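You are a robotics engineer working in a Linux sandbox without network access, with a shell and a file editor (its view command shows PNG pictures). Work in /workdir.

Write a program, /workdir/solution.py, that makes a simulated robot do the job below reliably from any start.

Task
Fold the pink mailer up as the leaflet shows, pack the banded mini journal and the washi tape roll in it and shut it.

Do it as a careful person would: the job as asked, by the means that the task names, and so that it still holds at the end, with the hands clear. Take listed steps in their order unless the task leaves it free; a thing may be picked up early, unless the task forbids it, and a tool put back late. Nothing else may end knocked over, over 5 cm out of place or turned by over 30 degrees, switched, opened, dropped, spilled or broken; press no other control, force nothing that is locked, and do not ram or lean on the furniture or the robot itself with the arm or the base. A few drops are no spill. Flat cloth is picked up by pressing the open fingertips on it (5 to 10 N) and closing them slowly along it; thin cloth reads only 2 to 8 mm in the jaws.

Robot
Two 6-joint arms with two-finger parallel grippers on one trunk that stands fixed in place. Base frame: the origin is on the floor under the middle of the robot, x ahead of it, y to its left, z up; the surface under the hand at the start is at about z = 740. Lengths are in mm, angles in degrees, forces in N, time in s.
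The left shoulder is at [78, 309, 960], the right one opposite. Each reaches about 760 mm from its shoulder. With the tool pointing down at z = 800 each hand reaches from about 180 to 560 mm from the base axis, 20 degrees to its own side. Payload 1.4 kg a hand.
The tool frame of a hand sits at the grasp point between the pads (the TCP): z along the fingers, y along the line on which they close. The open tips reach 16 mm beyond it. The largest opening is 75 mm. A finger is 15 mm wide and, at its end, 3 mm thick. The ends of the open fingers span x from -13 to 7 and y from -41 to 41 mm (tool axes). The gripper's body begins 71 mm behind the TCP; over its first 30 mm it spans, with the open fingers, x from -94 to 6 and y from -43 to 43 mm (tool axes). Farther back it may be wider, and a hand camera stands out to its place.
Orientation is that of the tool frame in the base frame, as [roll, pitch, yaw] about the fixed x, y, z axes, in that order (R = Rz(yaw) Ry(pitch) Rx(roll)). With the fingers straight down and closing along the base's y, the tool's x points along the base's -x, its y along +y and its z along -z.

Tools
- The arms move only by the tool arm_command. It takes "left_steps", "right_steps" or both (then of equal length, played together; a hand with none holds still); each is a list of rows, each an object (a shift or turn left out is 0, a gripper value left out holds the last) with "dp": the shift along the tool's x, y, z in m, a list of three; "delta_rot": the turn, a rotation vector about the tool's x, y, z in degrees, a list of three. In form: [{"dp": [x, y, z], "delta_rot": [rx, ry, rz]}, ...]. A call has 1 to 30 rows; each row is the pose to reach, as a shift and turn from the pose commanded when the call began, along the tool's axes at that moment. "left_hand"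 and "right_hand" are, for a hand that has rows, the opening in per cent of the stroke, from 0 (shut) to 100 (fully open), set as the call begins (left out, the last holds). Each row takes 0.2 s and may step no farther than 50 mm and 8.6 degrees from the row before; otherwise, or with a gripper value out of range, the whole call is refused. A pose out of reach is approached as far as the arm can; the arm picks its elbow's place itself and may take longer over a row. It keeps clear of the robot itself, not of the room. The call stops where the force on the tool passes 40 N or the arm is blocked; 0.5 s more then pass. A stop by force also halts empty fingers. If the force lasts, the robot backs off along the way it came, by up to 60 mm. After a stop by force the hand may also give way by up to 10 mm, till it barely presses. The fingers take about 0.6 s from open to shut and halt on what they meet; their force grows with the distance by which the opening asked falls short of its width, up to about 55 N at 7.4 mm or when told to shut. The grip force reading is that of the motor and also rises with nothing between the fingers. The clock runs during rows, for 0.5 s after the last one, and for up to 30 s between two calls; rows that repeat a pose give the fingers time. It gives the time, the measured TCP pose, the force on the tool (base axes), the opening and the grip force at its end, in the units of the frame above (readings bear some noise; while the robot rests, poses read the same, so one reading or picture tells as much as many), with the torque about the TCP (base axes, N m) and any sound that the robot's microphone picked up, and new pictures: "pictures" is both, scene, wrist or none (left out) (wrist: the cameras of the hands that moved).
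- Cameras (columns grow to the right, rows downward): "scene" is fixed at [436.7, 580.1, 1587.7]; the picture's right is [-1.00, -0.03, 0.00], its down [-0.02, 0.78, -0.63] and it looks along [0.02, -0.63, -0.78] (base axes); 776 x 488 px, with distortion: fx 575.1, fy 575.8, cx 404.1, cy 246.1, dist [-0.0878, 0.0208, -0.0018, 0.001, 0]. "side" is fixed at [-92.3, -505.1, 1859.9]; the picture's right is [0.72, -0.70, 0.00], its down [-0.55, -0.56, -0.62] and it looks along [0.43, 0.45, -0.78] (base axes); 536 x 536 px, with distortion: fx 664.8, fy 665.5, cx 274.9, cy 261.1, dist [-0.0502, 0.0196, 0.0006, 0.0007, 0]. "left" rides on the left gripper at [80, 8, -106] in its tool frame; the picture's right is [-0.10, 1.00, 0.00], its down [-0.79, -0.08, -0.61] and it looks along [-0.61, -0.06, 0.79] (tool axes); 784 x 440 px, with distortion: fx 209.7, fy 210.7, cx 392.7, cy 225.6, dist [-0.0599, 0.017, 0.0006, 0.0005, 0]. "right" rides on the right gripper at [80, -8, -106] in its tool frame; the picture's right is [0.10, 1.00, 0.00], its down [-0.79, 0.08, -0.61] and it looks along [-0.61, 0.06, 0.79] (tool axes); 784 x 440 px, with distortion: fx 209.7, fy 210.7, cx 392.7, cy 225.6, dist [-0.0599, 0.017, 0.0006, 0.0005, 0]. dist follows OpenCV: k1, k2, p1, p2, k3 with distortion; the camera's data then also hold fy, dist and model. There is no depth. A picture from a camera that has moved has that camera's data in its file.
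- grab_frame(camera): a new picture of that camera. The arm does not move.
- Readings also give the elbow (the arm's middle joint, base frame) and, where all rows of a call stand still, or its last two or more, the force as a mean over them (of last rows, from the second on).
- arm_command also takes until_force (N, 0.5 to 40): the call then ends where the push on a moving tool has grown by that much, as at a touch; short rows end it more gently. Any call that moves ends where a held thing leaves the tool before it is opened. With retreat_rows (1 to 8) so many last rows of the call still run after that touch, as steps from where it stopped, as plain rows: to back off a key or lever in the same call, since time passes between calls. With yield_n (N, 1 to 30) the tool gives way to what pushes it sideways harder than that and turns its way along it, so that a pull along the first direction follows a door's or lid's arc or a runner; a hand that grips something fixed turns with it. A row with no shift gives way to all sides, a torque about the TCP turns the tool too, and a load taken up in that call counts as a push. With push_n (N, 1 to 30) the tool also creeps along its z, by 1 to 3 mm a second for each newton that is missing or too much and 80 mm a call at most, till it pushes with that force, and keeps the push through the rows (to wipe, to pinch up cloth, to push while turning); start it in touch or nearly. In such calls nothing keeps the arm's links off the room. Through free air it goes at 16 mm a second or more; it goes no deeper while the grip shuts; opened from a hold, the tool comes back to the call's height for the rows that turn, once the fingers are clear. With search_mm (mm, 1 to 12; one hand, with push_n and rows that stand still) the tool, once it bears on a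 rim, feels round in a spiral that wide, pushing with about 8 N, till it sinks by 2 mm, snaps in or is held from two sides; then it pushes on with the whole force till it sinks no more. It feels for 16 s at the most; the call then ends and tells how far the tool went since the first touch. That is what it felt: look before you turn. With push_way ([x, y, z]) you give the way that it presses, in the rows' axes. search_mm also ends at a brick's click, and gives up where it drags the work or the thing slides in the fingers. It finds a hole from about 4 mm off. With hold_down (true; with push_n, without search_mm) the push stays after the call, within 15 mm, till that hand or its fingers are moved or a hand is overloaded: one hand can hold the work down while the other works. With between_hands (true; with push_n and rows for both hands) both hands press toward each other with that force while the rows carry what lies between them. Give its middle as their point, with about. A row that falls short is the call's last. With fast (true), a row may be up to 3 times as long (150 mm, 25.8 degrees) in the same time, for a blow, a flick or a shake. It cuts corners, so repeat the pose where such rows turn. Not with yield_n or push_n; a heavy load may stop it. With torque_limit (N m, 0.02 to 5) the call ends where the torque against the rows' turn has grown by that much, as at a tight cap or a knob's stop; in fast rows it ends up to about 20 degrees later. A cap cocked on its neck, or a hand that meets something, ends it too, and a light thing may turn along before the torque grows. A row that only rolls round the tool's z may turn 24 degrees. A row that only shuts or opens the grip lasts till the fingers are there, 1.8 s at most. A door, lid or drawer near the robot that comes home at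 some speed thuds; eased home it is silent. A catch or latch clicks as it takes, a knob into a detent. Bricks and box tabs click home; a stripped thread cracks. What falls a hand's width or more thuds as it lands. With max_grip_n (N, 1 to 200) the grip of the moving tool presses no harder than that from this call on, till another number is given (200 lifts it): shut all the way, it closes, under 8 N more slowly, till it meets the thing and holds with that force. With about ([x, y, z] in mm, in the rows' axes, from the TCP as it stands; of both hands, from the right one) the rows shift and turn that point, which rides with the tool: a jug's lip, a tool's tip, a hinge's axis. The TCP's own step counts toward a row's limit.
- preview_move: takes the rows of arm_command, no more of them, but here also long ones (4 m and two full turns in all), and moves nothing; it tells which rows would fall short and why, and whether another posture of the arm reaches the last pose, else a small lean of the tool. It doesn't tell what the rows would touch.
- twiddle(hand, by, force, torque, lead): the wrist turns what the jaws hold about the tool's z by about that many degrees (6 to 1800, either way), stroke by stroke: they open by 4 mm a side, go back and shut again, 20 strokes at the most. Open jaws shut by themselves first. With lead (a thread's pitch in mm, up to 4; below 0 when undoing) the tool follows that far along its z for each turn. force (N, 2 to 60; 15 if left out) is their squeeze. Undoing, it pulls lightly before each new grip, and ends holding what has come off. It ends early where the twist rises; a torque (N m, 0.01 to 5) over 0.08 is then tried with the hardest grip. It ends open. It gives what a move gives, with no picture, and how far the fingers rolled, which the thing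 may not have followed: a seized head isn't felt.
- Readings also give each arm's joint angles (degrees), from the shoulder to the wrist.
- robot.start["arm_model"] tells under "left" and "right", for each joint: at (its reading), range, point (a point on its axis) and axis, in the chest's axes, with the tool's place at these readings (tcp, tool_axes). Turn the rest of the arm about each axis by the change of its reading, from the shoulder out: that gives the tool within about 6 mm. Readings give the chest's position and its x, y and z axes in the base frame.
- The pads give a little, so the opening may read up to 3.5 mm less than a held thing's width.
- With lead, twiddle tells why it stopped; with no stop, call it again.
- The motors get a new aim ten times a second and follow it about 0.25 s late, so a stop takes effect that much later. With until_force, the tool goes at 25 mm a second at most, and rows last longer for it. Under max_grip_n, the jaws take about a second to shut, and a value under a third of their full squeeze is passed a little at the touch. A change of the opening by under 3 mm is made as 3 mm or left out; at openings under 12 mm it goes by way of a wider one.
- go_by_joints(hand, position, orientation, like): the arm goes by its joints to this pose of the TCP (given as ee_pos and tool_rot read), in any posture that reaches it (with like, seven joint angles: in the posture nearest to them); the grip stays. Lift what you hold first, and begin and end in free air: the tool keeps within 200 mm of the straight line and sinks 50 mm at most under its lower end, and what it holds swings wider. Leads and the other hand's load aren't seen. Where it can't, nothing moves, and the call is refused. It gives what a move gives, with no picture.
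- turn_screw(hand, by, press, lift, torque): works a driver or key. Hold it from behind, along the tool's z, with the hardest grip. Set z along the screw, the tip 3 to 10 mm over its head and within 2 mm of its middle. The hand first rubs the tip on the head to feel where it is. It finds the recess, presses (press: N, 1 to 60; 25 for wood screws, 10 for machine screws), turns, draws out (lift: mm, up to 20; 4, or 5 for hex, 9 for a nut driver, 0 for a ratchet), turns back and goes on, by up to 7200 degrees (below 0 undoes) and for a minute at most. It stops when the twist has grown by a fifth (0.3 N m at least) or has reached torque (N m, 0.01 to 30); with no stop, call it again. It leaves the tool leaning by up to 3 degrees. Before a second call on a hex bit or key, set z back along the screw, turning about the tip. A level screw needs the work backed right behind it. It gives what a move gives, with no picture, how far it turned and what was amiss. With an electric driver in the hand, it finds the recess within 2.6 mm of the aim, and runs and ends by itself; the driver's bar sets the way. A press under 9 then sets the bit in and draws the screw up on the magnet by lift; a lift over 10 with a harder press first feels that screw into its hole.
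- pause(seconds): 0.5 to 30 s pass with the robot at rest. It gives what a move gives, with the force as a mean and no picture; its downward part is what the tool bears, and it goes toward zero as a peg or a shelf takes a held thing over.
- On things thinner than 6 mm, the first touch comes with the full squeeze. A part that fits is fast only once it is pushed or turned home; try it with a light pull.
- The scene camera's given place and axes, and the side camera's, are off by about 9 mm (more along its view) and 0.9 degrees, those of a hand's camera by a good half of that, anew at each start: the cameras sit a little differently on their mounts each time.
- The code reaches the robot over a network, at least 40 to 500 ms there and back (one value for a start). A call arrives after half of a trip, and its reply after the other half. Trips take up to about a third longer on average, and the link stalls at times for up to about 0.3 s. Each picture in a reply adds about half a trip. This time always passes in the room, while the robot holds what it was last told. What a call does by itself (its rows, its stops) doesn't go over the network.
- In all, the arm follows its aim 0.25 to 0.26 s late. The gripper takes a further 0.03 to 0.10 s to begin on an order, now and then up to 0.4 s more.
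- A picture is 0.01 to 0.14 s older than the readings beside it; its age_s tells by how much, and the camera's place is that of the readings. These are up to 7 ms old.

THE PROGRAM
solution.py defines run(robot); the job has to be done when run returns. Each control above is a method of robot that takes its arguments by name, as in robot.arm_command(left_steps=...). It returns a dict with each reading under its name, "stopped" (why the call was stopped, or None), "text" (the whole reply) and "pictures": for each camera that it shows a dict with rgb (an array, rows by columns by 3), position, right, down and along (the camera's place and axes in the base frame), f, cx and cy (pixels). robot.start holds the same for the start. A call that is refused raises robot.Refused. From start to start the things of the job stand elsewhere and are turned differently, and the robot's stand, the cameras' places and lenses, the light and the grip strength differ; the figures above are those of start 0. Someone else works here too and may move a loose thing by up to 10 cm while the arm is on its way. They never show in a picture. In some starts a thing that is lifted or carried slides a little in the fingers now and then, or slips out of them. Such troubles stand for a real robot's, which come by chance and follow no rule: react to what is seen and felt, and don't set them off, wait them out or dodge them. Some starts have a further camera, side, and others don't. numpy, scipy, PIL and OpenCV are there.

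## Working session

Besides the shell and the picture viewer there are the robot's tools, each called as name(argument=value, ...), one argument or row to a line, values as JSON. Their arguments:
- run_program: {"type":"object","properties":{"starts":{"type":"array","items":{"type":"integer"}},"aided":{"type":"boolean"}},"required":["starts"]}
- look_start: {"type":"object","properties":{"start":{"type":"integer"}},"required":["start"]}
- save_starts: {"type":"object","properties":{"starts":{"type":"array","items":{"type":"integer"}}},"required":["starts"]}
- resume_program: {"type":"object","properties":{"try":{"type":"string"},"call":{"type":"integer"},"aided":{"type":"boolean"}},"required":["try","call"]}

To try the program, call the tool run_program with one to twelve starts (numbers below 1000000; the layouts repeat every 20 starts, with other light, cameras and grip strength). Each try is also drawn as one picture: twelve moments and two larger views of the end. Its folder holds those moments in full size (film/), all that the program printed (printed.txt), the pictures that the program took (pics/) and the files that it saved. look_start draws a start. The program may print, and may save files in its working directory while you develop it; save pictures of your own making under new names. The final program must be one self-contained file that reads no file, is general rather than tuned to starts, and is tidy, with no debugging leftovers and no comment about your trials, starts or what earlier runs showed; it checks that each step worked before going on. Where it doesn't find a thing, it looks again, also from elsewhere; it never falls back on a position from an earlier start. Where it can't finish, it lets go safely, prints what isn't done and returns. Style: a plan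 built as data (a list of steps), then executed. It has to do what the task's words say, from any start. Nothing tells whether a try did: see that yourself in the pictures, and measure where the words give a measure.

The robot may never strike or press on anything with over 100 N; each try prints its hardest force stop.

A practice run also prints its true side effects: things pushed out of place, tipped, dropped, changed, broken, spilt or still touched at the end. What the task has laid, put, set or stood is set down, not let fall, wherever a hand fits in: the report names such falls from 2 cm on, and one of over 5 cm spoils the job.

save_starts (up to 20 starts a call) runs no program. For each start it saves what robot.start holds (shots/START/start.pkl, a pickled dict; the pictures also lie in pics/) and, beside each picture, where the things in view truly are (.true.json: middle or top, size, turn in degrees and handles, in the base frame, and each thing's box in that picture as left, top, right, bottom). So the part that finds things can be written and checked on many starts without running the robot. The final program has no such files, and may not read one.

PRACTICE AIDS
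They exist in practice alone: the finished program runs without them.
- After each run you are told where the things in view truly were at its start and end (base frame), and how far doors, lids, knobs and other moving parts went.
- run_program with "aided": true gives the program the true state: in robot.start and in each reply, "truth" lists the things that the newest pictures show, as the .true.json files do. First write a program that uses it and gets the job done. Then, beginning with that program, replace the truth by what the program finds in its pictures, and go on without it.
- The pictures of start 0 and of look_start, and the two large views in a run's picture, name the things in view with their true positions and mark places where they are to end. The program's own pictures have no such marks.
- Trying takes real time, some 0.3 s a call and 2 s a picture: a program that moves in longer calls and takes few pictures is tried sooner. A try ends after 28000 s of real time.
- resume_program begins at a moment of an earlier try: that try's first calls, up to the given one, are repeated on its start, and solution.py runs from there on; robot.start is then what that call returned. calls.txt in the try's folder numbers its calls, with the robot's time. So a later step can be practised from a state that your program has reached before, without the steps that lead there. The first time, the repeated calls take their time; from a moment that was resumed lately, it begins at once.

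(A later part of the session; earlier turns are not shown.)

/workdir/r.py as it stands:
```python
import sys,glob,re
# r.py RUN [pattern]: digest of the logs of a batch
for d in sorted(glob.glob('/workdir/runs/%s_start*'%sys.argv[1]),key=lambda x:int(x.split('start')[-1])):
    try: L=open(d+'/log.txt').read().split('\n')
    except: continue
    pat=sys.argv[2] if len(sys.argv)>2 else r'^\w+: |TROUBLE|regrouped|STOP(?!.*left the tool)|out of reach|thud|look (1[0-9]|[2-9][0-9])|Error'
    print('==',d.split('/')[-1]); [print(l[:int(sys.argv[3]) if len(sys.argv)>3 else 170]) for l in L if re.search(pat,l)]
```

run_program(
  starts=[40,42,44,47,48,49,50,51,57,59],
  aided=true,
)

```text
start 40: the program ran to its end; ended at 1083 s after 754 calls; force stops 0; side effects: none; picture: runs/136_start40/film.png
truly, at the start (base frame, mm): pink mailer middle [390.0, 70.0, 741.0], turned -108.0 degrees; banded mini journal middle [508.0, -229.0, 752.0], turned -5.0 degrees; pink mailer inside top [394.0, 69.0, 743.0], turned -108.0 degrees; washi tape roll middle [495.0, -323.0, 752.0], turned 171.0 degrees; pink mailer front wall middle [314.0, 95.0, 741.0], turned to 0.0 degrees (shut 90.0, open 0.0); pink mailer left front ear middle [349.0, 197.0, 741.0], turned to -0.0 degrees (shut 90.0, open 0.0); pink mailer right front ear middle [281.0, -7.0, 741.0], turned to -0.0 degrees (shut 90.0, open 0.0); pink mailer left outer wall middle [427.0, 181.0, 741.0], turned to -0.0 degrees (shut 90.0, open 0.0); pink mailer right outer wall middle [353.0, -42.0, 741.0], turned to -0.0 degrees (shut 90.0, open 0.0); pink mailer back wall middle [467.0, 45.0, 741.0], turned to -0.0 degrees (shut 90.0, open 0.0); pink mailer left wall top middle [437.0,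 212.0, 741.0], turned to -0.0 degrees (shut 90.0, open 0.0); pink mailer right wall top middle [343.0, -72.0, 741.0], turned to -0.0 degrees (shut 90.0, open 0.0); pink mailer left back ear middle [499.0, 147.0, 741.0], turned to 0.0 degrees (shut 90.0, open 0.0); pink mailer right back ear middle [431.0, -57.0, 741.0], turned to 0.0 degrees (shut 90.0, open 0.0); pink mailer left inner wall middle [447.0, 242.0, 741.0], turned to -0.0 degrees (shut 90.0, open 0.0); pink mailer right inner wall middle [333.0, -102.0, 741.0], turned to -0.0 degrees (shut 90.0, open 0.0)
truly, at the end (base frame, mm): pink mailer lid middle [409.0, 90.0, 797.0], turned to 91.5 degrees (shut 90.0, open 0.0); pink mailer right wall top middle [409.0, 5.0, 799.0], turned to 91.9 degrees (shut 90.0, open 0.0); pink mailer front wall middle [357.0, 90.0, 770.0], turned to 89.3 degrees (shut 90.0, open 0.0); pink mailer tuck flap middle [360.0, 90.0, 769.0], turned to 88.1 degrees (shut 90.0, open 0.0); pink mailer right lid wing middle [410.0, 14.0, 776.0], turned to 92.2 degrees (shut 90.0, open 0.0); pink mailer right front ear middle [379.0, 5.0, 769.0], turned to 89.4 degrees (shut 90.0, open 0.0); pink mailer right inner wall middle [409.0, 9.0, 771.0], turned to 87.3 degrees (shut 90.0, open 0.0); pink mailer right outer wall middle [409.0, 2.0, 771.0], turned to 89.5 degrees (shut 90.0, open 0.0); pink mailer left wall top middle [409.0, 175.0, 799.0], turned to 94.2 degrees (shut 90.0, open 0.0); pink mailer back wall middle [460.0, 90.0, 771.0], turned to 91.2 degrees (shut 90.0, open 0.0); pink mailer left lid wing middle [410.0, 168.0, 776.0], turned to 89.0 degrees (shut 90.0, open 0.0); pink mailer left inner wall middle [409.0, 172.0, 771.0], turned to 85.1 degrees (shut 90.0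, open 0.0); pink mailer left outer wall middle [409.0, 179.0, 771.0], turned to 89.5 degrees (shut 90.0, open 0.0); order board middle [503.0, -269.0, 742.0], turned -9.0 degrees; mailer leaflet middle [802.0, 107.0, 873.0], turned -103.0 degrees
truly, parts that move: pink mailer front wall turns from 90 (shut) to 0 (open) degrees: 0 at the start, -0.4 to 142.8 on the way, 89.3 at the end; pink mailer left front ear turns from 90 (shut) to 0 (open) degrees: -0 at the start, -18.5 to 143.2 on the way, 89.4 at the end; pink mailer right front ear turns from 90 (shut) to 0 (open) degrees: -0 at the start, -16 to 138.3 on the way, 89.4 at the end; pink mailer left outer wall turns from 90 (shut) to 0 (open) degrees: -0 at the start, -5.6 to 90.4 on the way, 89.5 at the end; pink mailer right outer wall turns from 90 (shut) to 0 (open) degrees: -0 at the start, -0.1 to 90.4 on the way, 89.5 at the end; pink mailer back wall turns from 90 (shut) to 0 (open) degrees: -0 at the start, -0.2 to 91.3 on the way, 91.2 at the end; pink mailer left wall top turns from 90 (shut) to 0 (open) degrees: -0 at the start, -0 to 98.2 on the way, 94.2 at the end; pink mailer right wall top turns from 90 (shut) to 0 (open) degrees: -0 at the start, -0 to 94.9 on the way, 91.9 at the end
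done [] 0 cheats 2 clicks 1189s

start 42: the program ran to its end; ended at 986 s after 707 calls; force stops 1, the hardest at 40 N; side effects: none; picture: runs/136_start42/film.png
truly, at the start (base frame, mm): pink mailer middle [291.0, 130.0, 741.0], turned -55.0 degrees; banded mini journal middle [221.0, -142.0, 752.0], turned 58.0 degrees; pink mailer inside top [295.0, 133.0, 743.0], turned -55.0 degrees; washi tape roll middle [298.0, -198.0, 752.0], turned -126.0 degrees; pink mailer back wall middle [357.0, 177.0, 741.0], turned to -0.0 degrees (shut 90.0, open 0.0); pink mailer lid middle [422.0, 222.0, 741.0], turned to -0.0 degrees (shut 90.0, open 0.0); pink mailer left back ear middle [294.0, 264.0, 741.0], turned to 0.0 degrees (shut 90.0, open 0.0); pink mailer left lid wing middle [365.0, 303.0, 741.0], turned to 0.0 degrees (shut 90.0, open 0.0); pink mailer left outer wall middle [224.0, 226.0, 741.0], turned to -0.0 degrees (shut 90.0, open 0.0); pink mailer right back ear middle [418.0, 88.0, 741.0], turned to 0.0 degrees (shut 90.0, open 0.0); pink mailer right lid wing middle [479.0, 142.0, 741.0], turned to 0.0 degrees (shut 90.0, open 0.0); pink mailer left wall top middle [205.0, 253.0, 741.0], turned to -0.0 degrees (shut 90.0, open 0.0); order board middle [254.0, -165.0, 742.0], turned 54.0 degrees; pink mailer tuck flap middle [483.0, 266.0, 741.0], turned to -0.0 degrees (shut 90.0, open 0.0); pink mailer front wall middle [226.0, 84.0, 741.0], turned to 0.0 degrees (shut 90.0, open 0.0); pink mailer right outer wall middle [359.0, 34.0, 741.0], turned to -0.0 degrees (shut 90.0, open 0.0)
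truly, at the end (base frame, mm): pink mailer middle [398.0, 96.0, 741.0], turned -90.0 degrees; banded mini journal middle [221.0, -142.0, 752.0], turned 58.0 degrees; pink mailer inside top [402.0, 96.0, 743.0], turned -90.0 degrees; washi tape roll middle [380.0, 64.0, 751.0], turned -180.0 degrees; pink mailer left lid wing middle [452.0, 194.0, 850.0], turned to -0.3 degrees (shut 90.0, open 0.0); pink mailer right lid wing middle [453.0, -2.0, 850.0], turned to -1.2 degrees (shut 90.0, open 0.0); pink mailer left wall top middle [398.0, 181.0, 799.0], turned to 94.2 degrees (shut 90.0, open 0.0); pink mailer right wall top middle [398.0, 11.0, 799.0], turned to 92.9 degrees (shut 90.0, open 0.0); pink mailer left outer wall middle [398.0, 184.0, 771.0], turned to 89.5 degrees (shut 90.0, open 0.0); pink mailer right outer wall middle [398.0, 7.0, 771.0], turned to 89.5 degrees (shut 90.0, open 0.0); pink mailer left inner wall middle [398.0, 177.0, 771.0], turned to 85.1 degrees (shut 90.0, open 0.0); pink mailer right inner wall middle [398.0, 14.0, 771.0], turned to 86.4 degrees (shut 90.0, open 0.0); order board middle [254.0, -165.0, 742.0], turned 54.0 degrees; pink mailer tuck flap middle [455.0, 96.0, 925.0], turned to -1.0 degrees (shut 90.0, open 0.0); pink mailer lid middle [452.0, 96.0, 849.0], turned to -1.2 degrees (shut 90.0, open 0.0); pink mailer front wall middle [346.0, 96.0, 770.0], turned to 89.1 degrees (shut 90.0, open 0.0)
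truly, parts that move: pink mailer back wall turns from 90 (shut) to 0 (open) degrees: -0 at the start, -0.1 to 89.5 on the way, 89.4 at the end; pink mailer lid turns from 90 (shut) to 0 (open) degrees: -0 at the start, -12.6 to 10.6 on the way, -1.2 at the end; pink mailer left back ear turns from 90 (shut) to 0 (open) degrees: 0 at the start, -20.5 to 145.8 on the way, 87.1 at the end; pink mailer left lid wing turns from 90 (shut) to 0 (open) degrees: 0 at the start, -0.7 to 0.6 on the way, -0.3 at the end; pink mailer left outer wall turns from 90 (shut) to 0 (open) degrees: -0 at the start, -4.4 to 90.4 on the way, 89.5 at the end; pink mailer right back ear turns from 90 (shut) to 0 (open) degrees: 0 at the start, -18.6 to 144.4 on the way, 89.4 at the end; pink mailer right lid wing turns from 90 (shut) to 0 (open) degrees: 0 at the start, -2.7 to 0.3 on the way, -1.2 at the end; pink mailer left wall top turns from 90 (shut) to 0 (open) degrees: -0 at the start, -0 to 99.1 on the way, 94.2 at the end
LEFT pack2 ['pack2', 'pack2', 'pack2', 'pack2'] 0 cheats 2 clicks 1134s

start 44: the program ran to its end; ended at 1246 s after 788 calls; force stops 0; side effects: none; picture: runs/136_start44/film.png
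truly, at the start (base frame, mm): pink mailer middle [291.0, 91.0, 741.0], turned -105.0 degrees; banded mini journal middle [354.0, -211.0, 752.0], turned 8.0 degrees; pink mailer inside top [295.0, 90.0, 743.0], turned -105.0 degrees; washi tape roll middle [361.0, -305.0, 752.0], turned -176.0 degrees; order board middle [357.0, -251.0, 742.0], turned 4.0 degrees; pink mailer left inner wall middle [337.0, 267.0, 741.0], turned to -0.0 degrees (shut 90.0, open 0.0); pink mailer left wall top middle [329.0, 236.0, 741.0], turned to -0.0 degrees (shut 90.0, open 0.0); pink mailer right inner wall middle [245.0, -84.0, 741.0], turned to -0.0 degrees (shut 90.0, open 0.0); pink mailer right wall top middle [253.0, -53.0, 741.0], turned to -0.0 degrees (shut 90.0, open 0.0); pink mailer right back ear middle [340.0, -33.0, 741.0], turned to 0.0 degrees (shut 90.0, open 0.0); pink mailer left outer wall middle [321.0, 205.0, 741.0], turned to -0.0 degrees (shut 90.0, open 0.0); pink mailer right lid wing middle [421.0, -44.0, 741.0], turned to 0.0 degrees (shut 90.0, open 0.0); pink mailer right outer wall middle [261.0, -22.0, 741.0], turned to -0.0 degrees (shut 90.0, open 0.0); pink mailer left front ear middle [242.0, 215.0, 741.0], turned to -0.0 degrees (shut 90.0, open 0.0); pink mailer left back ear middle [395.0, 175.0, 741.0], turned to 0.0 degrees (shut 90.0, open 0.0); pink mailer right front ear middle [187.0, 8.0, 741.0], turned to -0.0 degrees (shut 90.0, open 0.0)
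truly, at the end (base frame, mm): pink mailer lid middle [402.0, 85.0, 797.0], turned to 91.5 degrees (shut 90.0, open 0.0); pink mailer right wall top middle [402.0, 0.0, 799.0], turned to 92.4 degrees (shut 90.0, open 0.0); pink mailer front wall middle [350.0, 85.0, 770.0], turned to 89.3 degrees (shut 90.0, open 0.0); pink mailer tuck flap middle [353.0, 85.0, 769.0], turned to 88.1 degrees (shut 90.0, open 0.0); pink mailer right lid wing middle [403.0, 8.0, 776.0], turned to 89.6 degrees (shut 90.0, open 0.0); pink mailer right front ear middle [372.0, 0.0, 769.0], turned to 89.4 degrees (shut 90.0, open 0.0); pink mailer right inner wall middle [402.0, 4.0, 771.0], turned to 86.9 degrees (shut 90.0, open 0.0); pink mailer right outer wall middle [402.0, -3.0, 771.0], turned to 89.5 degrees (shut 90.0, open 0.0); pink mailer back wall middle [452.0, 85.0, 771.0], turned to 91.2 degrees (shut 90.0, open 0.0); pink mailer left wall top middle [401.0, 170.0, 799.0], turned to 93.9 degrees (shut 90.0, open 0.0); pink mailer left lid wing middle [402.0, 162.0, 776.0], turned to 88.9 degrees (shut 90.0, open 0.0); pink mailer left inner wall middle [401.0, 166.0, 771.0], turned to 85.4 degrees (shut 90.0, open 0.0); pink mailer left outer wall middle [401.0, 174.0, 771.0], turned to 89.5 degrees (shut 90.0, open 0.0); order board middle [357.0, -251.0, 742.0], turned 4.0 degrees; mailer leaflet middle [717.0, 126.0, 873.0], turned -92.0 degrees
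truly, parts that move: pink mailer left inner wall turns from 90 (shut) to 0 (open) degrees: -0 at the start, -0 to 111.7 on the way, 85.4 at the end; pink mailer left wall top turns from 90 (shut) to 0 (open) degrees: -0 at the start, -0.1 to 98.4 on the way, 93.9 at the end; pink mailer right inner wall turns from 90 (shut) to 0 (open) degrees: -0 at the start, -0 to 111.7 on the way, 86.9 at the end; pink mailer right wall top turns from 90 (shut) to 0 (open) degrees: -0 at the start, -0 to 94.9 on the way, 92.4 at the end; pink mailer right back ear turns from 90 (shut) to 0 (open) degrees: 0 at the start, -18.6 to 143.4 on the way, 89.4 at the end; pink mailer left outer wall turns from 90 (shut) to 0 (open) degrees: -0 at the start, -4.8 to 90.4 on the way, 89.5 at the end; pink mailer right lid wing turns from 90 (shut) to 0 (open) degrees: 0 at the start, -1.6 to 150 on the way, 89.6 at the end; pink mailer right outer wall turns from 90 (shut) to 0 (open) degrees: -0 at the start, -0 to 90.4 on the way, 89.5 at the end
done [] 0 cheats 2 clicks 1280s

start 47: the program ran to its end; ended at 1113 s after 781 calls; force stops 0; side effects: none; picture: runs/136_start47/film.png
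truly, at the start (base frame, mm): pink mailer middle [325.0, 184.0, 741.0], turned -60.0 degrees; banded mini journal middle [488.0, -197.0, 752.0], turned 176.0 degrees; pink mailer inside top [328.0, 186.0, 743.0], turned -60.0 degrees; washi tape roll middle [501.0, -103.0, 752.0], turned -8.0 degrees; pink mailer back wall middle [395.0, 224.0, 741.0], turned to -0.0 degrees (shut 90.0, open 0.0); pink mailer left back ear middle [341.0, 316.0, 741.0], turned to 0.0 degrees (shut 90.0, open 0.0); pink mailer left outer wall middle [267.0, 286.0, 741.0], turned to -0.0 degrees (shut 90.0, open 0.0); pink mailer front wall middle [255.0, 144.0, 741.0], turned to 0.0 degrees (shut 90.0, open 0.0); pink mailer lid middle [464.0, 263.0, 741.0], turned to -0.0 degrees (shut 90.0, open 0.0); pink mailer right back ear middle [447.0, 129.0, 741.0], turned to 0.0 degrees (shut 90.0, open 0.0); pink mailer right outer wall middle [383.0, 82.0, 741.0], turned to -0.0 degrees (shut 90.0, open 0.0); pink mailer left wall top middle [251.0, 314.0, 741.0], turned to -0.0 degrees (shut 90.0, open 0.0); pink mailer left front ear middle [203.0, 238.0, 741.0], turned to -0.0 degrees (shut 90.0, open 0.0); pink mailer left lid wing middle [416.0, 348.0, 741.0], turned to 0.0 degrees (shut 90.0, open 0.0); pink mailer right front ear middle [309.0, 51.0, 741.0], turned to -0.0 degrees (shut 90.0, open 0.0); pink mailer right wall top middle [399.0, 54.0, 741.0], turned to -0.0 degrees (shut 90.0, open 0.0)
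truly, at the end (base frame, mm): pink mailer middle [399.0, 91.0, 741.0], turned -89.0 degrees; pink mailer lid middle [400.0, 91.0, 797.0], turned to 91.3 degrees (shut 90.0, open 0.0); pink mailer right wall top middle [402.0, 6.0, 799.0], turned to 91.5 degrees (shut 90.0, open 0.0); pink mailer front wall middle [348.0, 90.0, 770.0], turned to 89.3 degrees (shut 90.0, open 0.0); pink mailer tuck flap middle [351.0, 90.0, 770.0], turned to 88.2 degrees (shut 90.0, open 0.0); pink mailer right lid wing middle [402.0, 14.0, 776.0], turned to 90.6 degrees (shut 90.0, open 0.0); pink mailer right front ear middle [372.0, 5.0, 769.0], turned to 89.4 degrees (shut 90.0, open 0.0); pink mailer right inner wall middle [402.0, 10.0, 771.0], turned to 87.8 degrees (shut 90.0, open 0.0); pink mailer right outer wall middle [402.0, 3.0, 771.0], turned to 89.5 degrees (shut 90.0, open 0.0); pink mailer back wall middle [450.0, 92.0, 771.0], turned to 91.2 degrees (shut 90.0, open 0.0); pink mailer left wall top middle [397.0, 176.0, 799.0], turned to 94.5 degrees (shut 90.0, open 0.0); pink mailer left lid wing middle [399.0, 169.0, 776.0], turned to 89.0 degrees (shut 90.0, open 0.0); pink mailer left inner wall middle [397.0, 173.0, 771.0], turned to 84.8 degrees (shut 90.0, open 0.0); pink mailer left outer wall middle [397.0, 180.0, 771.0], turned to 89.5 degrees (shut 90.0, open 0.0); order board middle [493.0, -157.0, 742.0], turned 172.0 degrees; mailer leaflet middle [764.0, 137.0, 873.0], turned -94.0 degrees
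truly, parts that move: pink mailer back wall turns from 90 (shut) to 0 (open) degrees: -0 at the start, -1.5 to 91.3 on the way, 91.2 at the end; pink mailer left back ear turns from 90 (shut) to 0 (open) degrees: 0 at the start, -20.1 to 144.3 on the way, 89.6 at the end; pink mailer left outer wall turns from 90 (shut) to 0 (open) degrees: -0 at the start, -3.2 to 90.4 on the way, 89.5 at the end; pink mailer front wall turns from 90 (shut) to 0 (open) degrees: 0 at the start, 0 to 142.3 on the way, 89.3 at the end; pink mailer lid turns from 90 (shut) to 0 (open) degrees: -0 at the start, -10.8 to 91.5 on the way, 91.3 at the end; pink mailer right back ear turns from 90 (shut) to 0 (open) degrees: 0 at the start, -18.2 to 142 on the way, 89.4 at the end; pink mailer right outer wall turns from 90 (shut) to 0 (open) degrees: -0 at the start, -0 to 90.4 on the way, 89.5 at the end; pink mailer left wall top turns from 90 (shut) to 0 (open) degrees: -0 at the start, -0.1 to 98.2 on the way, 94.5 at the end
done [] 0 cheats 2 clicks 1192s

start 48: the program ran to its end; ended at 1178 s after 776 calls; force stops 0; side effects: none; picture: runs/136_start48/film.png
truly, at the start (base frame, mm): pink mailer middle [328.0, 178.0, 741.0], turned -75.0 degrees; banded mini journal middle [370.0, -188.0, 752.0], turned 176.0 degrees; pink mailer inside top [331.0, 179.0, 743.0], turned -75.0 degrees; washi tape roll middle [383.0, -94.0, 752.0], turned -8.0 degrees; pink mailer right front ear middle [279.0, 53.0, 741.0], turned to -0.0 degrees (shut 90.0, open 0.0); pink mailer right inner wall middle [374.0, 2.0, 741.0], turned to -0.0 degrees (shut 90.0, open 0.0); pink mailer right wall top middle [366.0, 33.0, 741.0], turned to -0.0 degrees (shut 90.0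, open 0.0); pink mailer right outer wall middle [358.0, 64.0, 741.0], turned to -0.0 degrees (shut 90.0, open 0.0); order board middle [375.0, -148.0, 742.0], turned 172.0 degrees; pink mailer front wall middle [250.0, 157.0, 741.0], turned to 0.0 degrees (shut 90.0, open 0.0); pink mailer back wall middle [406.0, 198.0, 741.0], turned to -0.0 degrees (shut 90.0, open 0.0); pink mailer left front ear middle [224.0, 261.0, 741.0], turned to -0.0 degrees (shut 90.0, open 0.0); pink mailer left outer wall middle [298.0, 291.0, 741.0], turned to -0.0 degrees (shut 90.0, open 0.0); pink mailer right back ear middle [431.0, 94.0, 741.0], turned to 0.0 degrees (shut 90.0, open 0.0); pink mailer left wall top middle [289.0, 322.0, 741.0], turned to -0.0 degrees (shut 90.0, open 0.0); pink mailer left back ear middle [377.0, 302.0, 741.0], turned to 0.0 degrees (shut 90.0, open 0.0)
truly, at the end (base frame, mm): pink mailer middle [395.0, 95.0, 741.0], turned -90.0 degrees; pink mailer lid middle [395.0, 95.0, 797.0], turned to 91.5 degrees (shut 90.0, open 0.0); pink mailer right wall top middle [395.0, 10.0, 799.0], turned to 92.8 degrees (shut 90.0, open 0.0); pink mailer front wall middle [343.0, 95.0, 770.0], turned to 89.3 degrees (shut 90.0, open 0.0); pink mailer tuck flap middle [346.0, 95.0, 769.0], turned to 88.1 degrees (shut 90.0, open 0.0); pink mailer right lid wing middle [396.0, 19.0, 776.0], turned to 91.6 degrees (shut 90.0, open 0.0); pink mailer right front ear middle [366.0, 10.0, 769.0], turned to 89.4 degrees (shut 90.0, open 0.0); pink mailer right inner wall middle [395.0, 14.0, 771.0], turned to 86.4 degrees (shut 90.0, open 0.0); pink mailer right outer wall middle [395.0, 7.0, 771.0], turned to 89.5 degrees (shut 90.0, open 0.0); pink mailer back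 wall middle [446.0, 95.0, 771.0], turned to 91.2 degrees (shut 90.0, open 0.0); pink mailer left wall top middle [395.0, 181.0, 799.0], turned to 94.2 degrees (shut 90.0, open 0.0); pink mailer left lid wing middle [396.0, 173.0, 776.0], turned to 89.0 degrees (shut 90.0, open 0.0); pink mailer left inner wall middle [395.0, 177.0, 771.0], turned to 85.1 degrees (shut 90.0, open 0.0); pink mailer left outer wall middle [395.0, 184.0, 771.0], turned to 89.5 degrees (shut 90.0, open 0.0); order board middle [375.0, -148.0, 742.0], turned 172.0 degrees; mailer leaflet middle [727.0, 304.0, 873.0], turned -76.0 degrees
truly, parts that move: pink mailer right front ear turns from 90 (shut) to 0 (open) degrees: -0 at the start, -17 to 137.8 on the way, 89.4 at the end; pink mailer right inner wall turns from 90 (shut) to 0 (open) degrees: -0 at the start, -0 to 111.4 on the way, 86.4 at the end; pink mailer right wall top turns from 90 (shut) to 0 (open) degrees: -0 at the start, -0 to 97 on the way, 92.8 at the end; pink mailer right outer wall turns from 90 (shut) to 0 (open) degrees: -0 at the start, -0.3 to 90.4 on the way, 89.5 at the end; pink mailer front wall turns from 90 (shut) to 0 (open) degrees: 0 at the start, -0.3 to 143.2 on the way, 89.3 at the end; pink mailer back wall turns from 90 (shut) to 0 (open) degrees: -0 at the start, -1.7 to 91.3 on the way, 91.2 at the end; pink mailer left front ear turns from 90 (shut) to 0 (open) degrees: -0 at the start, -19.3 to 143.1 on the way, 89.4 at the end; pink mailer left outer wall turns from 90 (shut) to 0 (open) degrees: -0 at the start, -5.8 to 90.4 on the way, 89.5 at the end
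done [] 0 cheats 2 clicks 1260s

start 49: the program ran to its end; ended at 1229 s after 831 calls; force stops 0; side effects: none; picture: runs/136_start49/film.png
truly, at the start (base frame, mm): pink mailer middle [312.0, 171.0, 741.0], turned -74.0 degrees; banded mini journal middle [383.0, -154.0, 752.0], turned 143.0 degrees; pink mailer inside top [316.0, 172.0, 743.0], turned -74.0 degrees; washi tape roll middle [445.0, -81.0, 752.0], turned -41.0 degrees; pink mailer left outer wall middle [280.0, 284.0, 741.0], turned to -0.0 degrees (shut 90.0, open 0.0); pink mailer left back ear middle [358.0, 296.0, 741.0], turned to 0.0 degrees (shut 90.0, open 0.0); pink mailer left wall top middle [271.0, 315.0, 741.0], turned to -0.0 degrees (shut 90.0, open 0.0); pink mailer back wall middle [390.0, 193.0, 741.0], turned to -0.0 degrees (shut 90.0, open 0.0); order board middle [409.0, -123.0, 742.0], turned 139.0 degrees; pink mailer right inner wall middle [362.0, -3.0, 741.0], turned to -0.0 degrees (shut 90.0, open 0.0); pink mailer left front ear middle [206.0, 253.0, 741.0], turned to -0.0 degrees (shut 90.0, open 0.0); pink mailer left inner wall middle [262.0, 345.0, 741.0], turned to -0.0 degrees (shut 90.0, open 0.0); pink mailer front wall middle [235.0, 149.0, 741.0], turned to 0.0 degrees (shut 90.0, open 0.0); pink mailer right wall top middle [353.0, 27.0, 741.0], turned to -0.0 degrees (shut 90.0, open 0.0); pink mailer left lid wing middle [439.0, 309.0, 741.0], turned to 0.0 degrees (shut 90.0, open 0.0); pink mailer lid middle [465.0, 215.0, 741.0], turned to -0.0 degrees (shut 90.0, open 0.0)
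truly, at the end (base frame, mm): pink mailer middle [402.0, 84.0, 741.0], turned -84.0 degrees; banded mini journal middle [383.0, -154.0, 752.0], turned 143.0 degrees; pink mailer inside top [406.0, 84.0, 743.0], turned -84.0 degrees; washi tape roll middle [445.0, -81.0, 752.0], turned -41.0 degrees; pink mailer left lid wing middle [444.0, 187.0, 850.0], turned to -0.2 degrees (shut 90.0, open 0.0); pink mailer left wall top middle [389.0, 206.0, 791.0], turned to 46.3 degrees (shut 90.0, open 0.0); pink mailer left inner wall middle [392.0, 179.0, 801.0], turned to 68.3 degrees (shut 90.0, open 0.0); pink mailer right lid wing middle [466.0, -8.0, 850.0], turned to -0.8 degrees (shut 90.0, open 0.0); pink mailer right wall top middle [411.0, -1.0, 800.0], turned to 90.3 degrees (shut 90.0, open 0.0); pink mailer left outer wall middle [391.0, 189.0, 765.0], turned to 52.0 degrees (shut 90.0, open 0.0); order board middle [409.0, -123.0, 742.0], turned 139.0 degrees; pink mailer left front ear middle [350.0, 167.0, 776.0], turned to 81.0 degrees (shut 90.0, open 0.0); pink mailer right outer wall middle [411.0, -4.0, 771.0], turned to 89.5 degrees (shut 90.0, open 0.0); pink mailer right front ear middle [362.0, 9.0, 773.0], turned to 133.1 degrees (shut 90.0, open 0.0); pink mailer right inner wall middle [411.0, 3.0, 771.0], turned to 89.2 degrees (shut 90.0, open 0.0); pink mailer left back ear middle [422.0, 172.0, 769.0], turned to 87.5 degrees (shut 90.0, open 0.0)
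truly, parts that move: pink mailer left outer wall turns from 90 (shut) to 0 (open) degrees: -0 at the start, -4.2 to 90.5 on the way, 52 at the end; pink mailer left back ear turns from 90 (shut) to 0 (open) degrees: 0 at the start, -20.4 to 146.8 on the way, 87.5 at the end; pink mailer left wall top turns from 90 (shut) to 0 (open) degrees: -0 at the start, -0.1 to 86.4 on the way, 46.3 at the end; pink mailer back wall turns from 90 (shut) to 0 (open) degrees: -0 at the start, -0.4 to 89.6 on the way, 89.6 at the end; pink mailer right inner wall turns from 90 (shut) to 0 (open) degrees: -0 at the start, -42.4 to 124.6 on the way, 89.2 at the end; pink mailer left front ear turns from 90 (shut) to 0 (open) degrees: -0 at the start, -17.9 to 146.6 on the way, 81 at the end; pink mailer left inner wall turns from 90 (shut) to 0 (open) degrees: -0 at the start, -0 to 124.6 on the way, 68.3 at the end; pink mailer front wall turns from 90 (shut) to 0 (open) degrees: 0 at the start, 0 to 142.5 on the way, 65.3 at the end
LEFT roll2 ['roll', 'roll2', 'roll2', 'roll2', 'roll2'] 0 cheats 1 clicks 1325s

start 50: the program ran to its end; ended at 1269 s after 832 calls; force stops 0; side effects: none; picture: runs/136_start50/film.png
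truly, at the start (base frame, mm): pink mailer middle [364.0, 108.0, 741.0], turned -19.0 degrees; banded mini journal middle [519.0, -88.0, 752.0], turned 65.0 degrees; pink mailer inside top [366.0, 112.0, 743.0], turned -19.0 degrees; washi tape roll middle [603.0, -133.0, 752.0], turned -119.0 degrees; pink mailer left outer wall middle [253.0, 146.0, 741.0], turned to -0.0 degrees (shut 90.0, open 0.0); pink mailer left back ear middle [289.0, 218.0, 741.0], turned to 0.0 degrees (shut 90.0, open 0.0); pink mailer left wall top middle [223.0, 157.0, 741.0], turned to -0.0 degrees (shut 90.0, open 0.0); pink mailer back wall middle [391.0, 184.0, 741.0], turned to -0.0 degrees (shut 90.0, open 0.0); pink mailer left inner wall middle [193.0, 167.0, 741.0], turned to -0.0 degrees (shut 90.0, open 0.0); pink mailer left front ear middle [237.0, 68.0, 741.0], turned to -0.0 degrees (shut 90.0, open 0.0); pink mailer front wall middle [338.0, 32.0, 741.0], turned to 0.0 degrees (shut 90.0, open 0.0); pink mailer left lid wing middle [324.0, 291.0, 741.0], turned to 0.0 degrees (shut 90.0, open 0.0); pink mailer lid middle [416.0, 259.0, 741.0], turned to -0.0 degrees (shut 90.0, open 0.0); pink mailer right back ear middle [492.0, 148.0, 741.0], turned to 0.0 degrees (shut 90.0, open 0.0); pink mailer right outer wall middle [475.0, 70.0, 741.0], turned to -0.0 degrees (shut 90.0, open 0.0); pink mailer right front ear middle [440.0, -2.0, 741.0], turned to -0.0 degrees (shut 90.0, open 0.0)
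truly, at the end (base frame, mm): pink mailer middle [400.0, 91.0, 741.0], turned -90.0 degrees; pink mailer lid middle [401.0, 91.0, 797.0], turned to 91.5 degrees (shut 90.0, open 0.0); pink mailer right wall top middle [400.0, 6.0, 800.0], turned to 84.6 degrees (shut 90.0, open 0.0); pink mailer front wall middle [348.0, 91.0, 770.0], turned to 89.3 degrees (shut 90.0, open 0.0); pink mailer tuck flap middle [351.0, 91.0, 769.0], turned to 88.1 degrees (shut 90.0, open 0.0); pink mailer right lid wing middle [401.0, 13.0, 776.0], turned to 89.0 degrees (shut 90.0, open 0.0); pink mailer right front ear middle [370.0, 6.0, 769.0], turned to 89.4 degrees (shut 90.0, open 0.0); pink mailer right inner wall middle [400.0, 9.0, 772.0], turned to 94.7 degrees (shut 90.0, open 0.0); pink mailer right outer wall middle [400.0, 2.0, 771.0], turned to 89.5 degrees (shut 90.0, open 0.0); pink mailer back wall middle [451.0, 91.0, 771.0], turned to 91.2 degrees (shut 90.0, open 0.0); pink mailer left wall top middle [401.0, 176.0, 799.0], turned to 94.1 degrees (shut 90.0, open 0.0); pink mailer left lid wing middle [402.0, 168.0, 776.0], turned to 89.3 degrees (shut 90.0, open 0.0); pink mailer left inner wall middle [401.0, 172.0, 771.0], turned to 85.2 degrees (shut 90.0, open 0.0); pink mailer left outer wall middle [401.0, 179.0, 771.0], turned to 89.5 degrees (shut 90.0, open 0.0); mailer leaflet middle [637.0, 362.0, 873.0], turned -55.0 degrees; order board middle [554.0, -107.0, 742.0], turned 61.0 degrees
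truly, parts that move: pink mailer left outer wall turns from 90 (shut) to 0 (open) degrees: -0 at the start, -4.6 to 90.4 on the way, 89.5 at the end; pink mailer left back ear turns from 90 (shut) to 0 (open) degrees: 0 at the start, -20.4 to 145.8 on the way, 89.6 at the end; pink mailer left wall top turns from 90 (shut) to 0 (open) degrees: -0 at the start, -0.1 to 98.7 on the way, 94.1 at the end; pink mailer back wall turns from 90 (shut) to 0 (open) degrees: -0 at the start, -1.1 to 91.3 on the way, 91.2 at the end; pink mailer left inner wall turns from 90 (shut) to 0 (open) degrees: -0 at the start, -0 to 111.8 on the way, 85.2 at the end; pink mailer left front ear turns from 90 (shut) to 0 (open) degrees: -0 at the start, -18.1 to 142.6 on the way, 89.4 at the end; pink mailer front wall turns from 90 (shut) to 0 (open) degrees: 0 at the start, -0.6 to 142.6 on the way, 89.3 at the end; pink mailer left lid wing turns from 90 (shut) to 0 (open) degrees: 0 at the start, -0.4 to 149.5 on the way, 89.3 at the end
done [] 0 cheats 2 clicks 1281s

start 51: the program ran to its end; ended at 1233 s after 761 calls; force stops 0; side effects: none; picture: runs/136_start51/film.png
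truly, at the start (base frame, mm): pink mailer middle [382.0, 48.0, 741.0], turned -107.0 degrees; banded mini journal middle [411.0, -214.0, 752.0], turned -72.0 degrees; pink mailer inside top [386.0, 47.0, 743.0], turned -107.0 degrees; washi tape roll middle [319.0, -238.0, 752.0], turned 104.0 degrees; order board middle [373.0, -224.0, 742.0], turned -76.0 degrees; pink mailer front wall middle [305.0, 71.0, 741.0], turned to 0.0 degrees (shut 90.0, open 0.0); pink mailer right inner wall middle [330.0, -126.0, 741.0], turned to -0.0 degrees (shut 90.0, open 0.0); pink mailer left front ear middle [337.0, 173.0, 741.0], turned to -0.0 degrees (shut 90.0, open 0.0); pink mailer right wall top middle [339.0, -96.0, 741.0], turned to -0.0 degrees (shut 90.0, open 0.0); pink mailer left outer wall middle [416.0, 160.0, 741.0], turned to -0.0 degrees (shut 90.0, open 0.0); pink mailer right back ear middle [427.0, -78.0, 741.0], turned to 0.0 degrees (shut 90.0, open 0.0); pink mailer right outer wall middle [348.0, -65.0, 741.0], turned to -0.0 degrees (shut 90.0, open 0.0); pink mailer left wall top middle [425.0, 191.0, 741.0], turned to -0.0 degrees (shut 90.0, open 0.0); pink mailer right front ear middle [275.0, -32.0, 741.0], turned to -0.0 degrees (shut 90.0, open 0.0); pink mailer right lid wing middle [507.0, -92.0, 741.0], turned to 0.0 degrees (shut 90.0, open 0.0); pink mailer back wall middle [459.0, 25.0, 741.0], turned to -0.0 degrees (shut 90.0, open 0.0)
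truly, at the end (base frame, mm): pink mailer middle [398.0, 86.0, 741.0], turned -89.0 degrees; pink mailer lid middle [398.0, 86.0, 797.0], turned to 91.5 degrees (shut 90.0, open 0.0); pink mailer right wall top middle [400.0, 1.0, 800.0], turned to 81.9 degrees (shut 90.0, open 0.0); pink mailer front wall middle [346.0, 85.0, 770.0], turned to 89.3 degrees (shut 90.0, open 0.0); pink mailer tuck flap middle [349.0, 85.0, 769.0], turned to 88.0 degrees (shut 90.0, open 0.0); pink mailer right lid wing middle [401.0, 9.0, 776.0], turned to 89.5 degrees (shut 90.0, open 0.0); pink mailer right front ear middle [371.0, 0.0, 769.0], turned to 89.4 degrees (shut 90.0, open 0.0); pink mailer right inner wall middle [400.0, 4.0, 772.0], turned to 97.3 degrees (shut 90.0, open 0.0); pink mailer right outer wall middle [400.0, -3.0, 771.0], turned to 89.6 degrees (shut 90.0, open 0.0); pink mailer back wall middle [449.0, 87.0, 771.0], turned to 91.2 degrees (shut 90.0, open 0.0); pink mailer left wall top middle [396.0, 171.0, 799.0], turned to 94.1 degrees (shut 90.0, open 0.0); pink mailer left lid wing middle [397.0, 163.0, 776.0], turned to 89.1 degrees (shut 90.0, open 0.0); pink mailer left inner wall middle [396.0, 167.0, 771.0], turned to 85.2 degrees (shut 90.0, open 0.0); pink mailer left outer wall middle [396.0, 174.0, 771.0], turned to 89.5 degrees (shut 90.0, open 0.0); order board middle [373.0, -224.0, 742.0], turned -76.0 degrees; mailer leaflet middle [757.0, 105.0, 873.0], turned -87.0 degrees
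truly, parts that move: pink mailer front wall turns from 90 (shut) to 0 (open) degrees: 0 at the start, 0 to 142.4 on the way, 89.3 at the end; pink mailer right inner wall turns from 90 (shut) to 0 (open) degrees: -0 at the start, -0 to 111.5 on the way, 97.3 at the end; pink mailer left front ear turns from 90 (shut) to 0 (open) degrees: -0 at the start, -17.6 to 142.3 on the way, 89.4 at the end; pink mailer right wall top turns from 90 (shut) to 0 (open) degrees: -0 at the start, -0 to 89.7 on the way, 81.9 at the end; pink mailer left outer wall turns from 90 (shut) to 0 (open) degrees: -0 at the start, -4.6 to 90.4 on the way, 89.5 at the end; pink mailer right back ear turns from 90 (shut) to 0 (open) degrees: 0 at the start, -18.1 to 142.8 on the way, 89.4 at the end; pink mailer right outer wall turns from 90 (shut) to 0 (open) degrees: -0 at the start, -0 to 90.4 on the way, 89.6 at the end; pink mailer left wall top turns from 90 (shut) to 0 (open) degrees: -0 at the start, -0 to 99.3 on the way, 94.1 at the end
done [] 0 cheats 2 clicks 1231s

start 57: the program ran to its end; ended at 254 s after 153 calls; force stops 0; side effects: none; picture: runs/136_start57/film.png
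truly, at the start (base frame, mm): pink mailer middle [381.0, 169.0, 741.0], turned -66.0 degrees; banded mini journal middle [385.0, -198.0, 752.0], turned -177.0 degrees; pink mailer inside top [385.0, 171.0, 743.0], turned -66.0 degrees; washi tape roll middle [386.0, -103.0, 752.0], turned -1.0 degrees; pink mailer front wall middle [307.0, 137.0, 741.0], turned to 0.0 degrees (shut 90.0, open 0.0); order board middle [385.0, -158.0, 742.0], turned 179.0 degrees; pink mailer back wall middle [455.0, 202.0, 741.0], turned to -0.0 degrees (shut 90.0, open 0.0); pink mailer left outer wall middle [334.0, 277.0, 741.0], turned to -0.0 degrees (shut 90.0, open 0.0); pink mailer left front ear middle [265.0, 236.0, 741.0], turned to -0.0 degrees (shut 90.0, open 0.0); pink mailer right front ear middle [351.0, 39.0, 741.0], turned to -0.0 degrees (shut 90.0, open 0.0); pink mailer right outer wall middle [428.0, 62.0, 741.0], turned to -0.0 degrees (shut 90.0, open 0.0); pink mailer left back ear middle [410.0, 299.0, 741.0], turned to 0.0 degrees (shut 90.0, open 0.0); pink mailer left wall top middle [321.0, 307.0, 741.0], turned to -0.0 degrees (shut 90.0, open 0.0); pink mailer right inner wall middle [453.0, 3.0, 741.0], turned to -0.0 degrees (shut 90.0, open 0.0); pink mailer right back ear middle [496.0, 102.0, 741.0], turned to 0.0 degrees (shut 90.0, open 0.0); pink mailer right wall top middle [441.0, 32.0, 741.0], turned to -0.0 degrees (shut 90.0, open 0.0)
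truly, at the end (base frame, mm): pink mailer middle [381.0, 169.0, 741.0], turned -66.0 degrees; banded mini journal middle [385.0, -198.0, 752.0], turned -177.0 degrees; pink mailer inside top [385.0, 171.0, 743.0], turned -66.0 degrees; washi tape roll middle [386.0, -103.0, 752.0], turned -1.0 degrees; order board middle [385.0, -158.0, 742.0], turned 179.0 degrees; pink mailer left inner wall middle [308.0, 336.0, 741.0], turned to -0.0 degrees (shut 90.0, open 0.0); pink mailer left wall top middle [321.0, 307.0, 741.0], turned to -0.0 degrees (shut 90.0, open 0.0); pink mailer left outer wall middle [334.0, 277.0, 741.0], turned to -0.0 degrees (shut 90.0, open 0.0); pink mailer left back ear middle [410.0, 299.0, 741.0], turned to 0.0 degrees (shut 90.0, open 0.0); pink mailer right inner wall middle [453.0, 3.0, 741.0], turned to -0.0 degrees (shut 90.0, open 0.0); pink mailer left lid wing middle [488.0, 323.0, 741.0], turned to 0.0 degrees (shut 90.0, open 0.0); pink mailer left front ear middle [265.0, 236.0, 741.0], turned to -0.0 degrees (shut 90.0, open 0.0); pink mailer right front ear middle [351.0, 39.0, 741.0], turned to -0.0 degrees (shut 90.0, open 0.0); pink mailer right wall top middle [441.0, 32.0, 741.0], turned to -0.0 degrees (shut 90.0, open 0.0); pink mailer right outer wall middle [428.0, 62.0, 741.0], turned to -0.0 degrees (shut 90.0, open 0.0); pink mailer back wall middle [455.0, 202.0, 741.0], turned to -0.0 degrees (shut 90.0, open 0.0)
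truly, parts that move: pink mailer front wall turns from 90 (shut) to 0 (open) degrees: 0 at the start, 0 to 0 on the way, 0 at the end; pink mailer back wall turns from 90 (shut) to 0 (open) degrees: -0 at the start, -0 to -0 on the way, -0 at the end; pink mailer left outer wall turns from 90 (shut) to 0 (open) degrees: -0 at the start, -0 to -0 on the way, -0 at the end; pink mailer left front ear turns from 90 (shut) to 0 (open) degrees: -0 at the start, -0 to -0 on the way, -0 at the end; pink mailer right front ear turns from 90 (shut) to 0 (open) degrees: -0 at the start, -0 to -0 on the way, -0 at the end; pink mailer right outer wall turns from 90 (shut) to 0 (open) degrees: -0 at the start, -0 to -0 on the way, -0 at the end; pink mailer left back ear turns from 90 (shut) to 0 (open) degrees: 0 at the start, 0 to 0 on the way, 0 at the end; pink mailer left wall top turns from 90 (shut) to 0 (open) degrees: -0 at the start, -0 to -0 on the way, -0 at the end
LEFT survey ['survey', 'survey', 'survey', 'survey'] 0 cheats 0 clicks 228s

start 59: the program ran to its end; ended at 963 s after 672 calls; force stops 0; side effects: none; picture: runs/136_start59/film.png
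truly, at the start (base frame, mm): pink mailer middle [260.0, 226.0, 741.0], turned -88.0 degrees; banded mini journal middle [219.0, -68.0, 752.0], turned 83.0 degrees; pink mailer inside top [264.0, 226.0, 743.0], turned -88.0 degrees; washi tape roll middle [312.0, -86.0, 752.0], turned -101.0 degrees; order board middle [258.0, -75.0, 742.0], turned 79.0 degrees; pink mailer back wall middle [341.0, 229.0, 741.0], turned to -0.0 degrees (shut 90.0, open 0.0); pink mailer right inner wall middle [267.0, 45.0, 741.0], turned to -0.0 degrees (shut 90.0, open 0.0); pink mailer left back ear middle [335.0, 336.0, 741.0], turned to 0.0 degrees (shut 90.0, open 0.0); pink mailer left outer wall middle [256.0, 344.0, 741.0], turned to -0.0 degrees (shut 90.0, open 0.0); pink mailer right wall top middle [266.0, 76.0, 741.0], turned to -0.0 degrees (shut 90.0, open 0.0); pink mailer lid middle [420.0, 232.0, 741.0], turned to -0.0 degrees (shut 90.0, open 0.0); pink mailer left wall top middle [255.0, 376.0, 741.0], turned to -0.0 degrees (shut 90.0, open 0.0); pink mailer front wall middle [180.0, 223.0, 741.0], turned to 0.0 degrees (shut 90.0, open 0.0); pink mailer left lid wing middle [416.0, 330.0, 741.0], turned to 0.0 degrees (shut 90.0, open 0.0); pink mailer right outer wall middle [265.0, 109.0, 741.0], turned to -0.0 degrees (shut 90.0, open 0.0); pink mailer left front ear middle [177.0, 331.0, 741.0], turned to -0.0 degrees (shut 90.0, open 0.0)
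truly, at the end (base frame, mm): pink mailer middle [404.0, 93.0, 741.0], turned -90.0 degrees; banded mini journal middle [219.0, -68.0, 752.0], turned 83.0 degrees; pink mailer inside top [408.0, 93.0, 743.0], turned -90.0 degrees; washi tape roll middle [389.0, 60.0, 751.0], turned -143.0 degrees; pink mailer left lid wing middle [457.0, 191.0, 850.0], turned to -0.2 degrees (shut 90.0, open 0.0); pink mailer right lid wing middle [458.0, -5.0, 850.0], turned to -0.4 degrees (shut 90.0, open 0.0); pink mailer left wall top middle [403.0, 178.0, 800.0], turned to 84.6 degrees (shut 90.0, open 0.0); pink mailer right wall top middle [404.0, 7.0, 799.0], turned to 94.3 degrees (shut 90.0, open 0.0); pink mailer left outer wall middle [403.0, 181.0, 771.0], turned to 89.5 degrees (shut 90.0, open 0.0); pink mailer right outer wall middle [404.0, 4.0, 771.0], turned to 89.5 degrees (shut 90.0, open 0.0); pink mailer left inner wall middle [403.0, 174.0, 772.0], turned to 94.6 degrees (shut 90.0, open 0.0); pink mailer right inner wall middle [404.0, 11.0, 771.0], turned to 85.0 degrees (shut 90.0, open 0.0); order board middle [258.0, -75.0, 742.0], turned 79.0 degrees; pink mailer tuck flap middle [460.0, 93.0, 925.0], turned to -0.8 degrees (shut 90.0, open 0.0); pink mailer lid middle [458.0, 93.0, 849.0], turned to -1.3 degrees (shut 90.0, open 0.0); pink mailer front wall middle [352.0, 92.0, 770.0], turned to 89.1 degrees (shut 90.0, open 0.0)
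truly, parts that move: pink mailer back wall turns from 90 (shut) to 0 (open) degrees: -0 at the start, -1.2 to 89.4 on the way, 89.4 at the end; pink mailer right inner wall turns from 90 (shut) to 0 (open) degrees: -0 at the start, -0 to 111.4 on the way, 85 at the end; pink mailer left back ear turns from 90 (shut) to 0 (open) degrees: 0 at the start, -20 to 143.6 on the way, 85.7 at the end; pink mailer left outer wall turns from 90 (shut) to 0 (open) degrees: -0 at the start, -5.7 to 90.4 on the way, 89.5 at the end; pink mailer right wall top turns from 90 (shut) to 0 (open) degrees: -0 at the start, -0 to 97.6 on the way, 94.3 at the end; pink mailer lid turns from 90 (shut) to 0 (open) degrees: -0 at the start, -14 to 11.2 on the way, -1.3 at the end; pink mailer left wall top turns from 90 (shut) to 0 (open) degrees: -0 at the start, -0.1 to 99.4 on the way, 84.6 at the end; pink mailer front wall turns from 90 (shut) to 0 (open) degrees: 0 at the start, 0 to 143 on the way, 89.1 at the end
LEFT pack2 ['scoop1', 'pack2', 'pack2', 'pack2', 'pack2'] 0 cheats 2 clicks 1050s
```

```bash
cd /workdir; python3 r.py 136 '^\w+: |JUMP|LOST|STOP(?!.*left the tool)|thud|look (1[0-9]|[2-9][0-9])' 150
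```

```text
== 136_start40
== 136_start42
91 STOP ('stopped in row 2 (left hand): the force on the tool passed its limit at 40 N (the readings are from after the stop); the commanded pose is n
  114 look 2 li  JUMP [ 16.3 -25.   10.4] 
  336 look 14 ri ri=20(5)  
pack2: the right hand cannot reach its place
pack2: the right hand cannot reach its place
pack2: the right hand cannot reach its place
pack2: the right hand cannot reach its place
== 136_start44
== 136_start47
  111 look 2 ri  JUMP [ 12.6 -21.7   2.8] 
== 136_start48
== 136_start49
  364 look 69 ri rt=69(94) ri=41(85) JUMP [ -3.1 -25.8   0.5] 
roll: the right wall sprang back
  368 look 72 ri rt=69(96) ri=41(87)  
  379 look 86 ri rt=58(95) ri=36(88)  
  385 look 84 ri rt=58(93) ri=36(88)  
  394 look 78 ri ro=51(46) rt=58(88) ri=36(87)  
  443 look 65 ri front=66(80) rfe=84(90) ro=79(90) rt=51(93) ri=64(86)  
  472 look 66 rfe front=69(87) rfe=161(90) rt=72(93) ri=93(86) off [-2  0 -1  0  0  0] JUMP [ -3.  -24.9   0.8] 
  495 look 37 rfe rfe=135(90) rt=79(93) ri=100(86)  
  505 look 33 rfe rfe=131(90)  
  511 look 36 rfe rfe=131(90) off [-3  1  1  1  0  0]  
  519 look 34 rfe rfe=131(90)  
  524 look 32 rfe rfe=131(90) off [ 1  2 -1  0  0  0]  
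  537 look 37 rfe rfe=135(90)  
  541 look 37 rfe rfe=135(90) off [ 0  0 -2  0  0  0]  
  546 look 37 rfe rfe=135(90)  
  561 look 37 rfe rfe=136(90) off [ 1  0 -2  0  0  0]  
  566 look 38 rfe rfe=136(90)  
  581 look 38 rfe rfe=136(90) off [ 0  0 -2  0  0  0]  
  586 look 37 rfe rfe=136(90) off [ 1  0 -2  0  0  0]  
  596 look 37 rfe lt=46(50) rfe=136(90) off [ 0  0 -2  0  0  0]  
  610 look 37 rfe rfe=136(90) off [ 1  0 -2  0  0  0]  
  644 look 42 rfe front=66(82) lfe=80(90) rfe=133(90) off [-1  1 -2  0  0  0]  
roll2: the left wall sprang back
  654 look 41 rfe front=66(81) lfe=80(90) lt~42(47) rfe=133(90)  
  660 look 35 rfe lfe=80(88) rfe=133(90)  
  666 look 34 rfe rfe=133(90)  
  698 look 48 rfe front=65(91) lfe=81(90) rfe=134(90) off [-1  1 -2  0  0  0]  
roll2: the left wall sprang back
  708 look 36 rfe lfe=81(89) lt~40(48) rfe=134(90)  
  714 look 36 rfe lfe=81(86) rfe=134(90)  
  720 look 34 rfe rfe=134(90) off [1 2 0 0 0 0]  
  756 look 45 rfe front=65(86) lfe=80(90) rfe=133(90) off [-1  1 -2  0  0  0]  
roll2: the left wall sprang back
  766 look 36 rfe lfe=86(90) lt~41(45) rfe=133(90)  
  772 look 36 rfe rfe=133(90)  
  778 look 34 rfe rfe=133(90) off [ 1  2 -1  0  0  0]  
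  815 look 49 rfe front=65(92) lfe=81(90) lo=56(52) lt=46(56) li=68(57) rfe=133(90) off [-2  2 -1  0  0  0]  
roll2: the left wall sprang back
  825 look 36 rfe lfe=81(88) lt=46(54) li=68(61) rfe=133(90)  
  831 look 36 rfe lfe=81(87) lt=46(54) li=68(62) rfe=133(90)  
== 136_start50
== 136_start51
  300 look 10 li lt~50(43) rt=39(46) ri=15(10)  
== 136_start57
survey: the right camera saw too little of the mailer
survey: the right camera saw too little of the mailer
survey: the right camera saw too little of the mailer
survey: the mailer was moved while it was being measured
== 136_start59
scoop1: the left arm was stopped on its way
  130 look 3 lo off [ 1  0 -2  0  0  0] JUMP [29.4 -2.6  4.1] 
pack2: the right hand cannot reach its place
pack2: the right hand cannot reach its place
pack2: the right hand cannot reach its place
pack2: the right hand cannot reach its place
```

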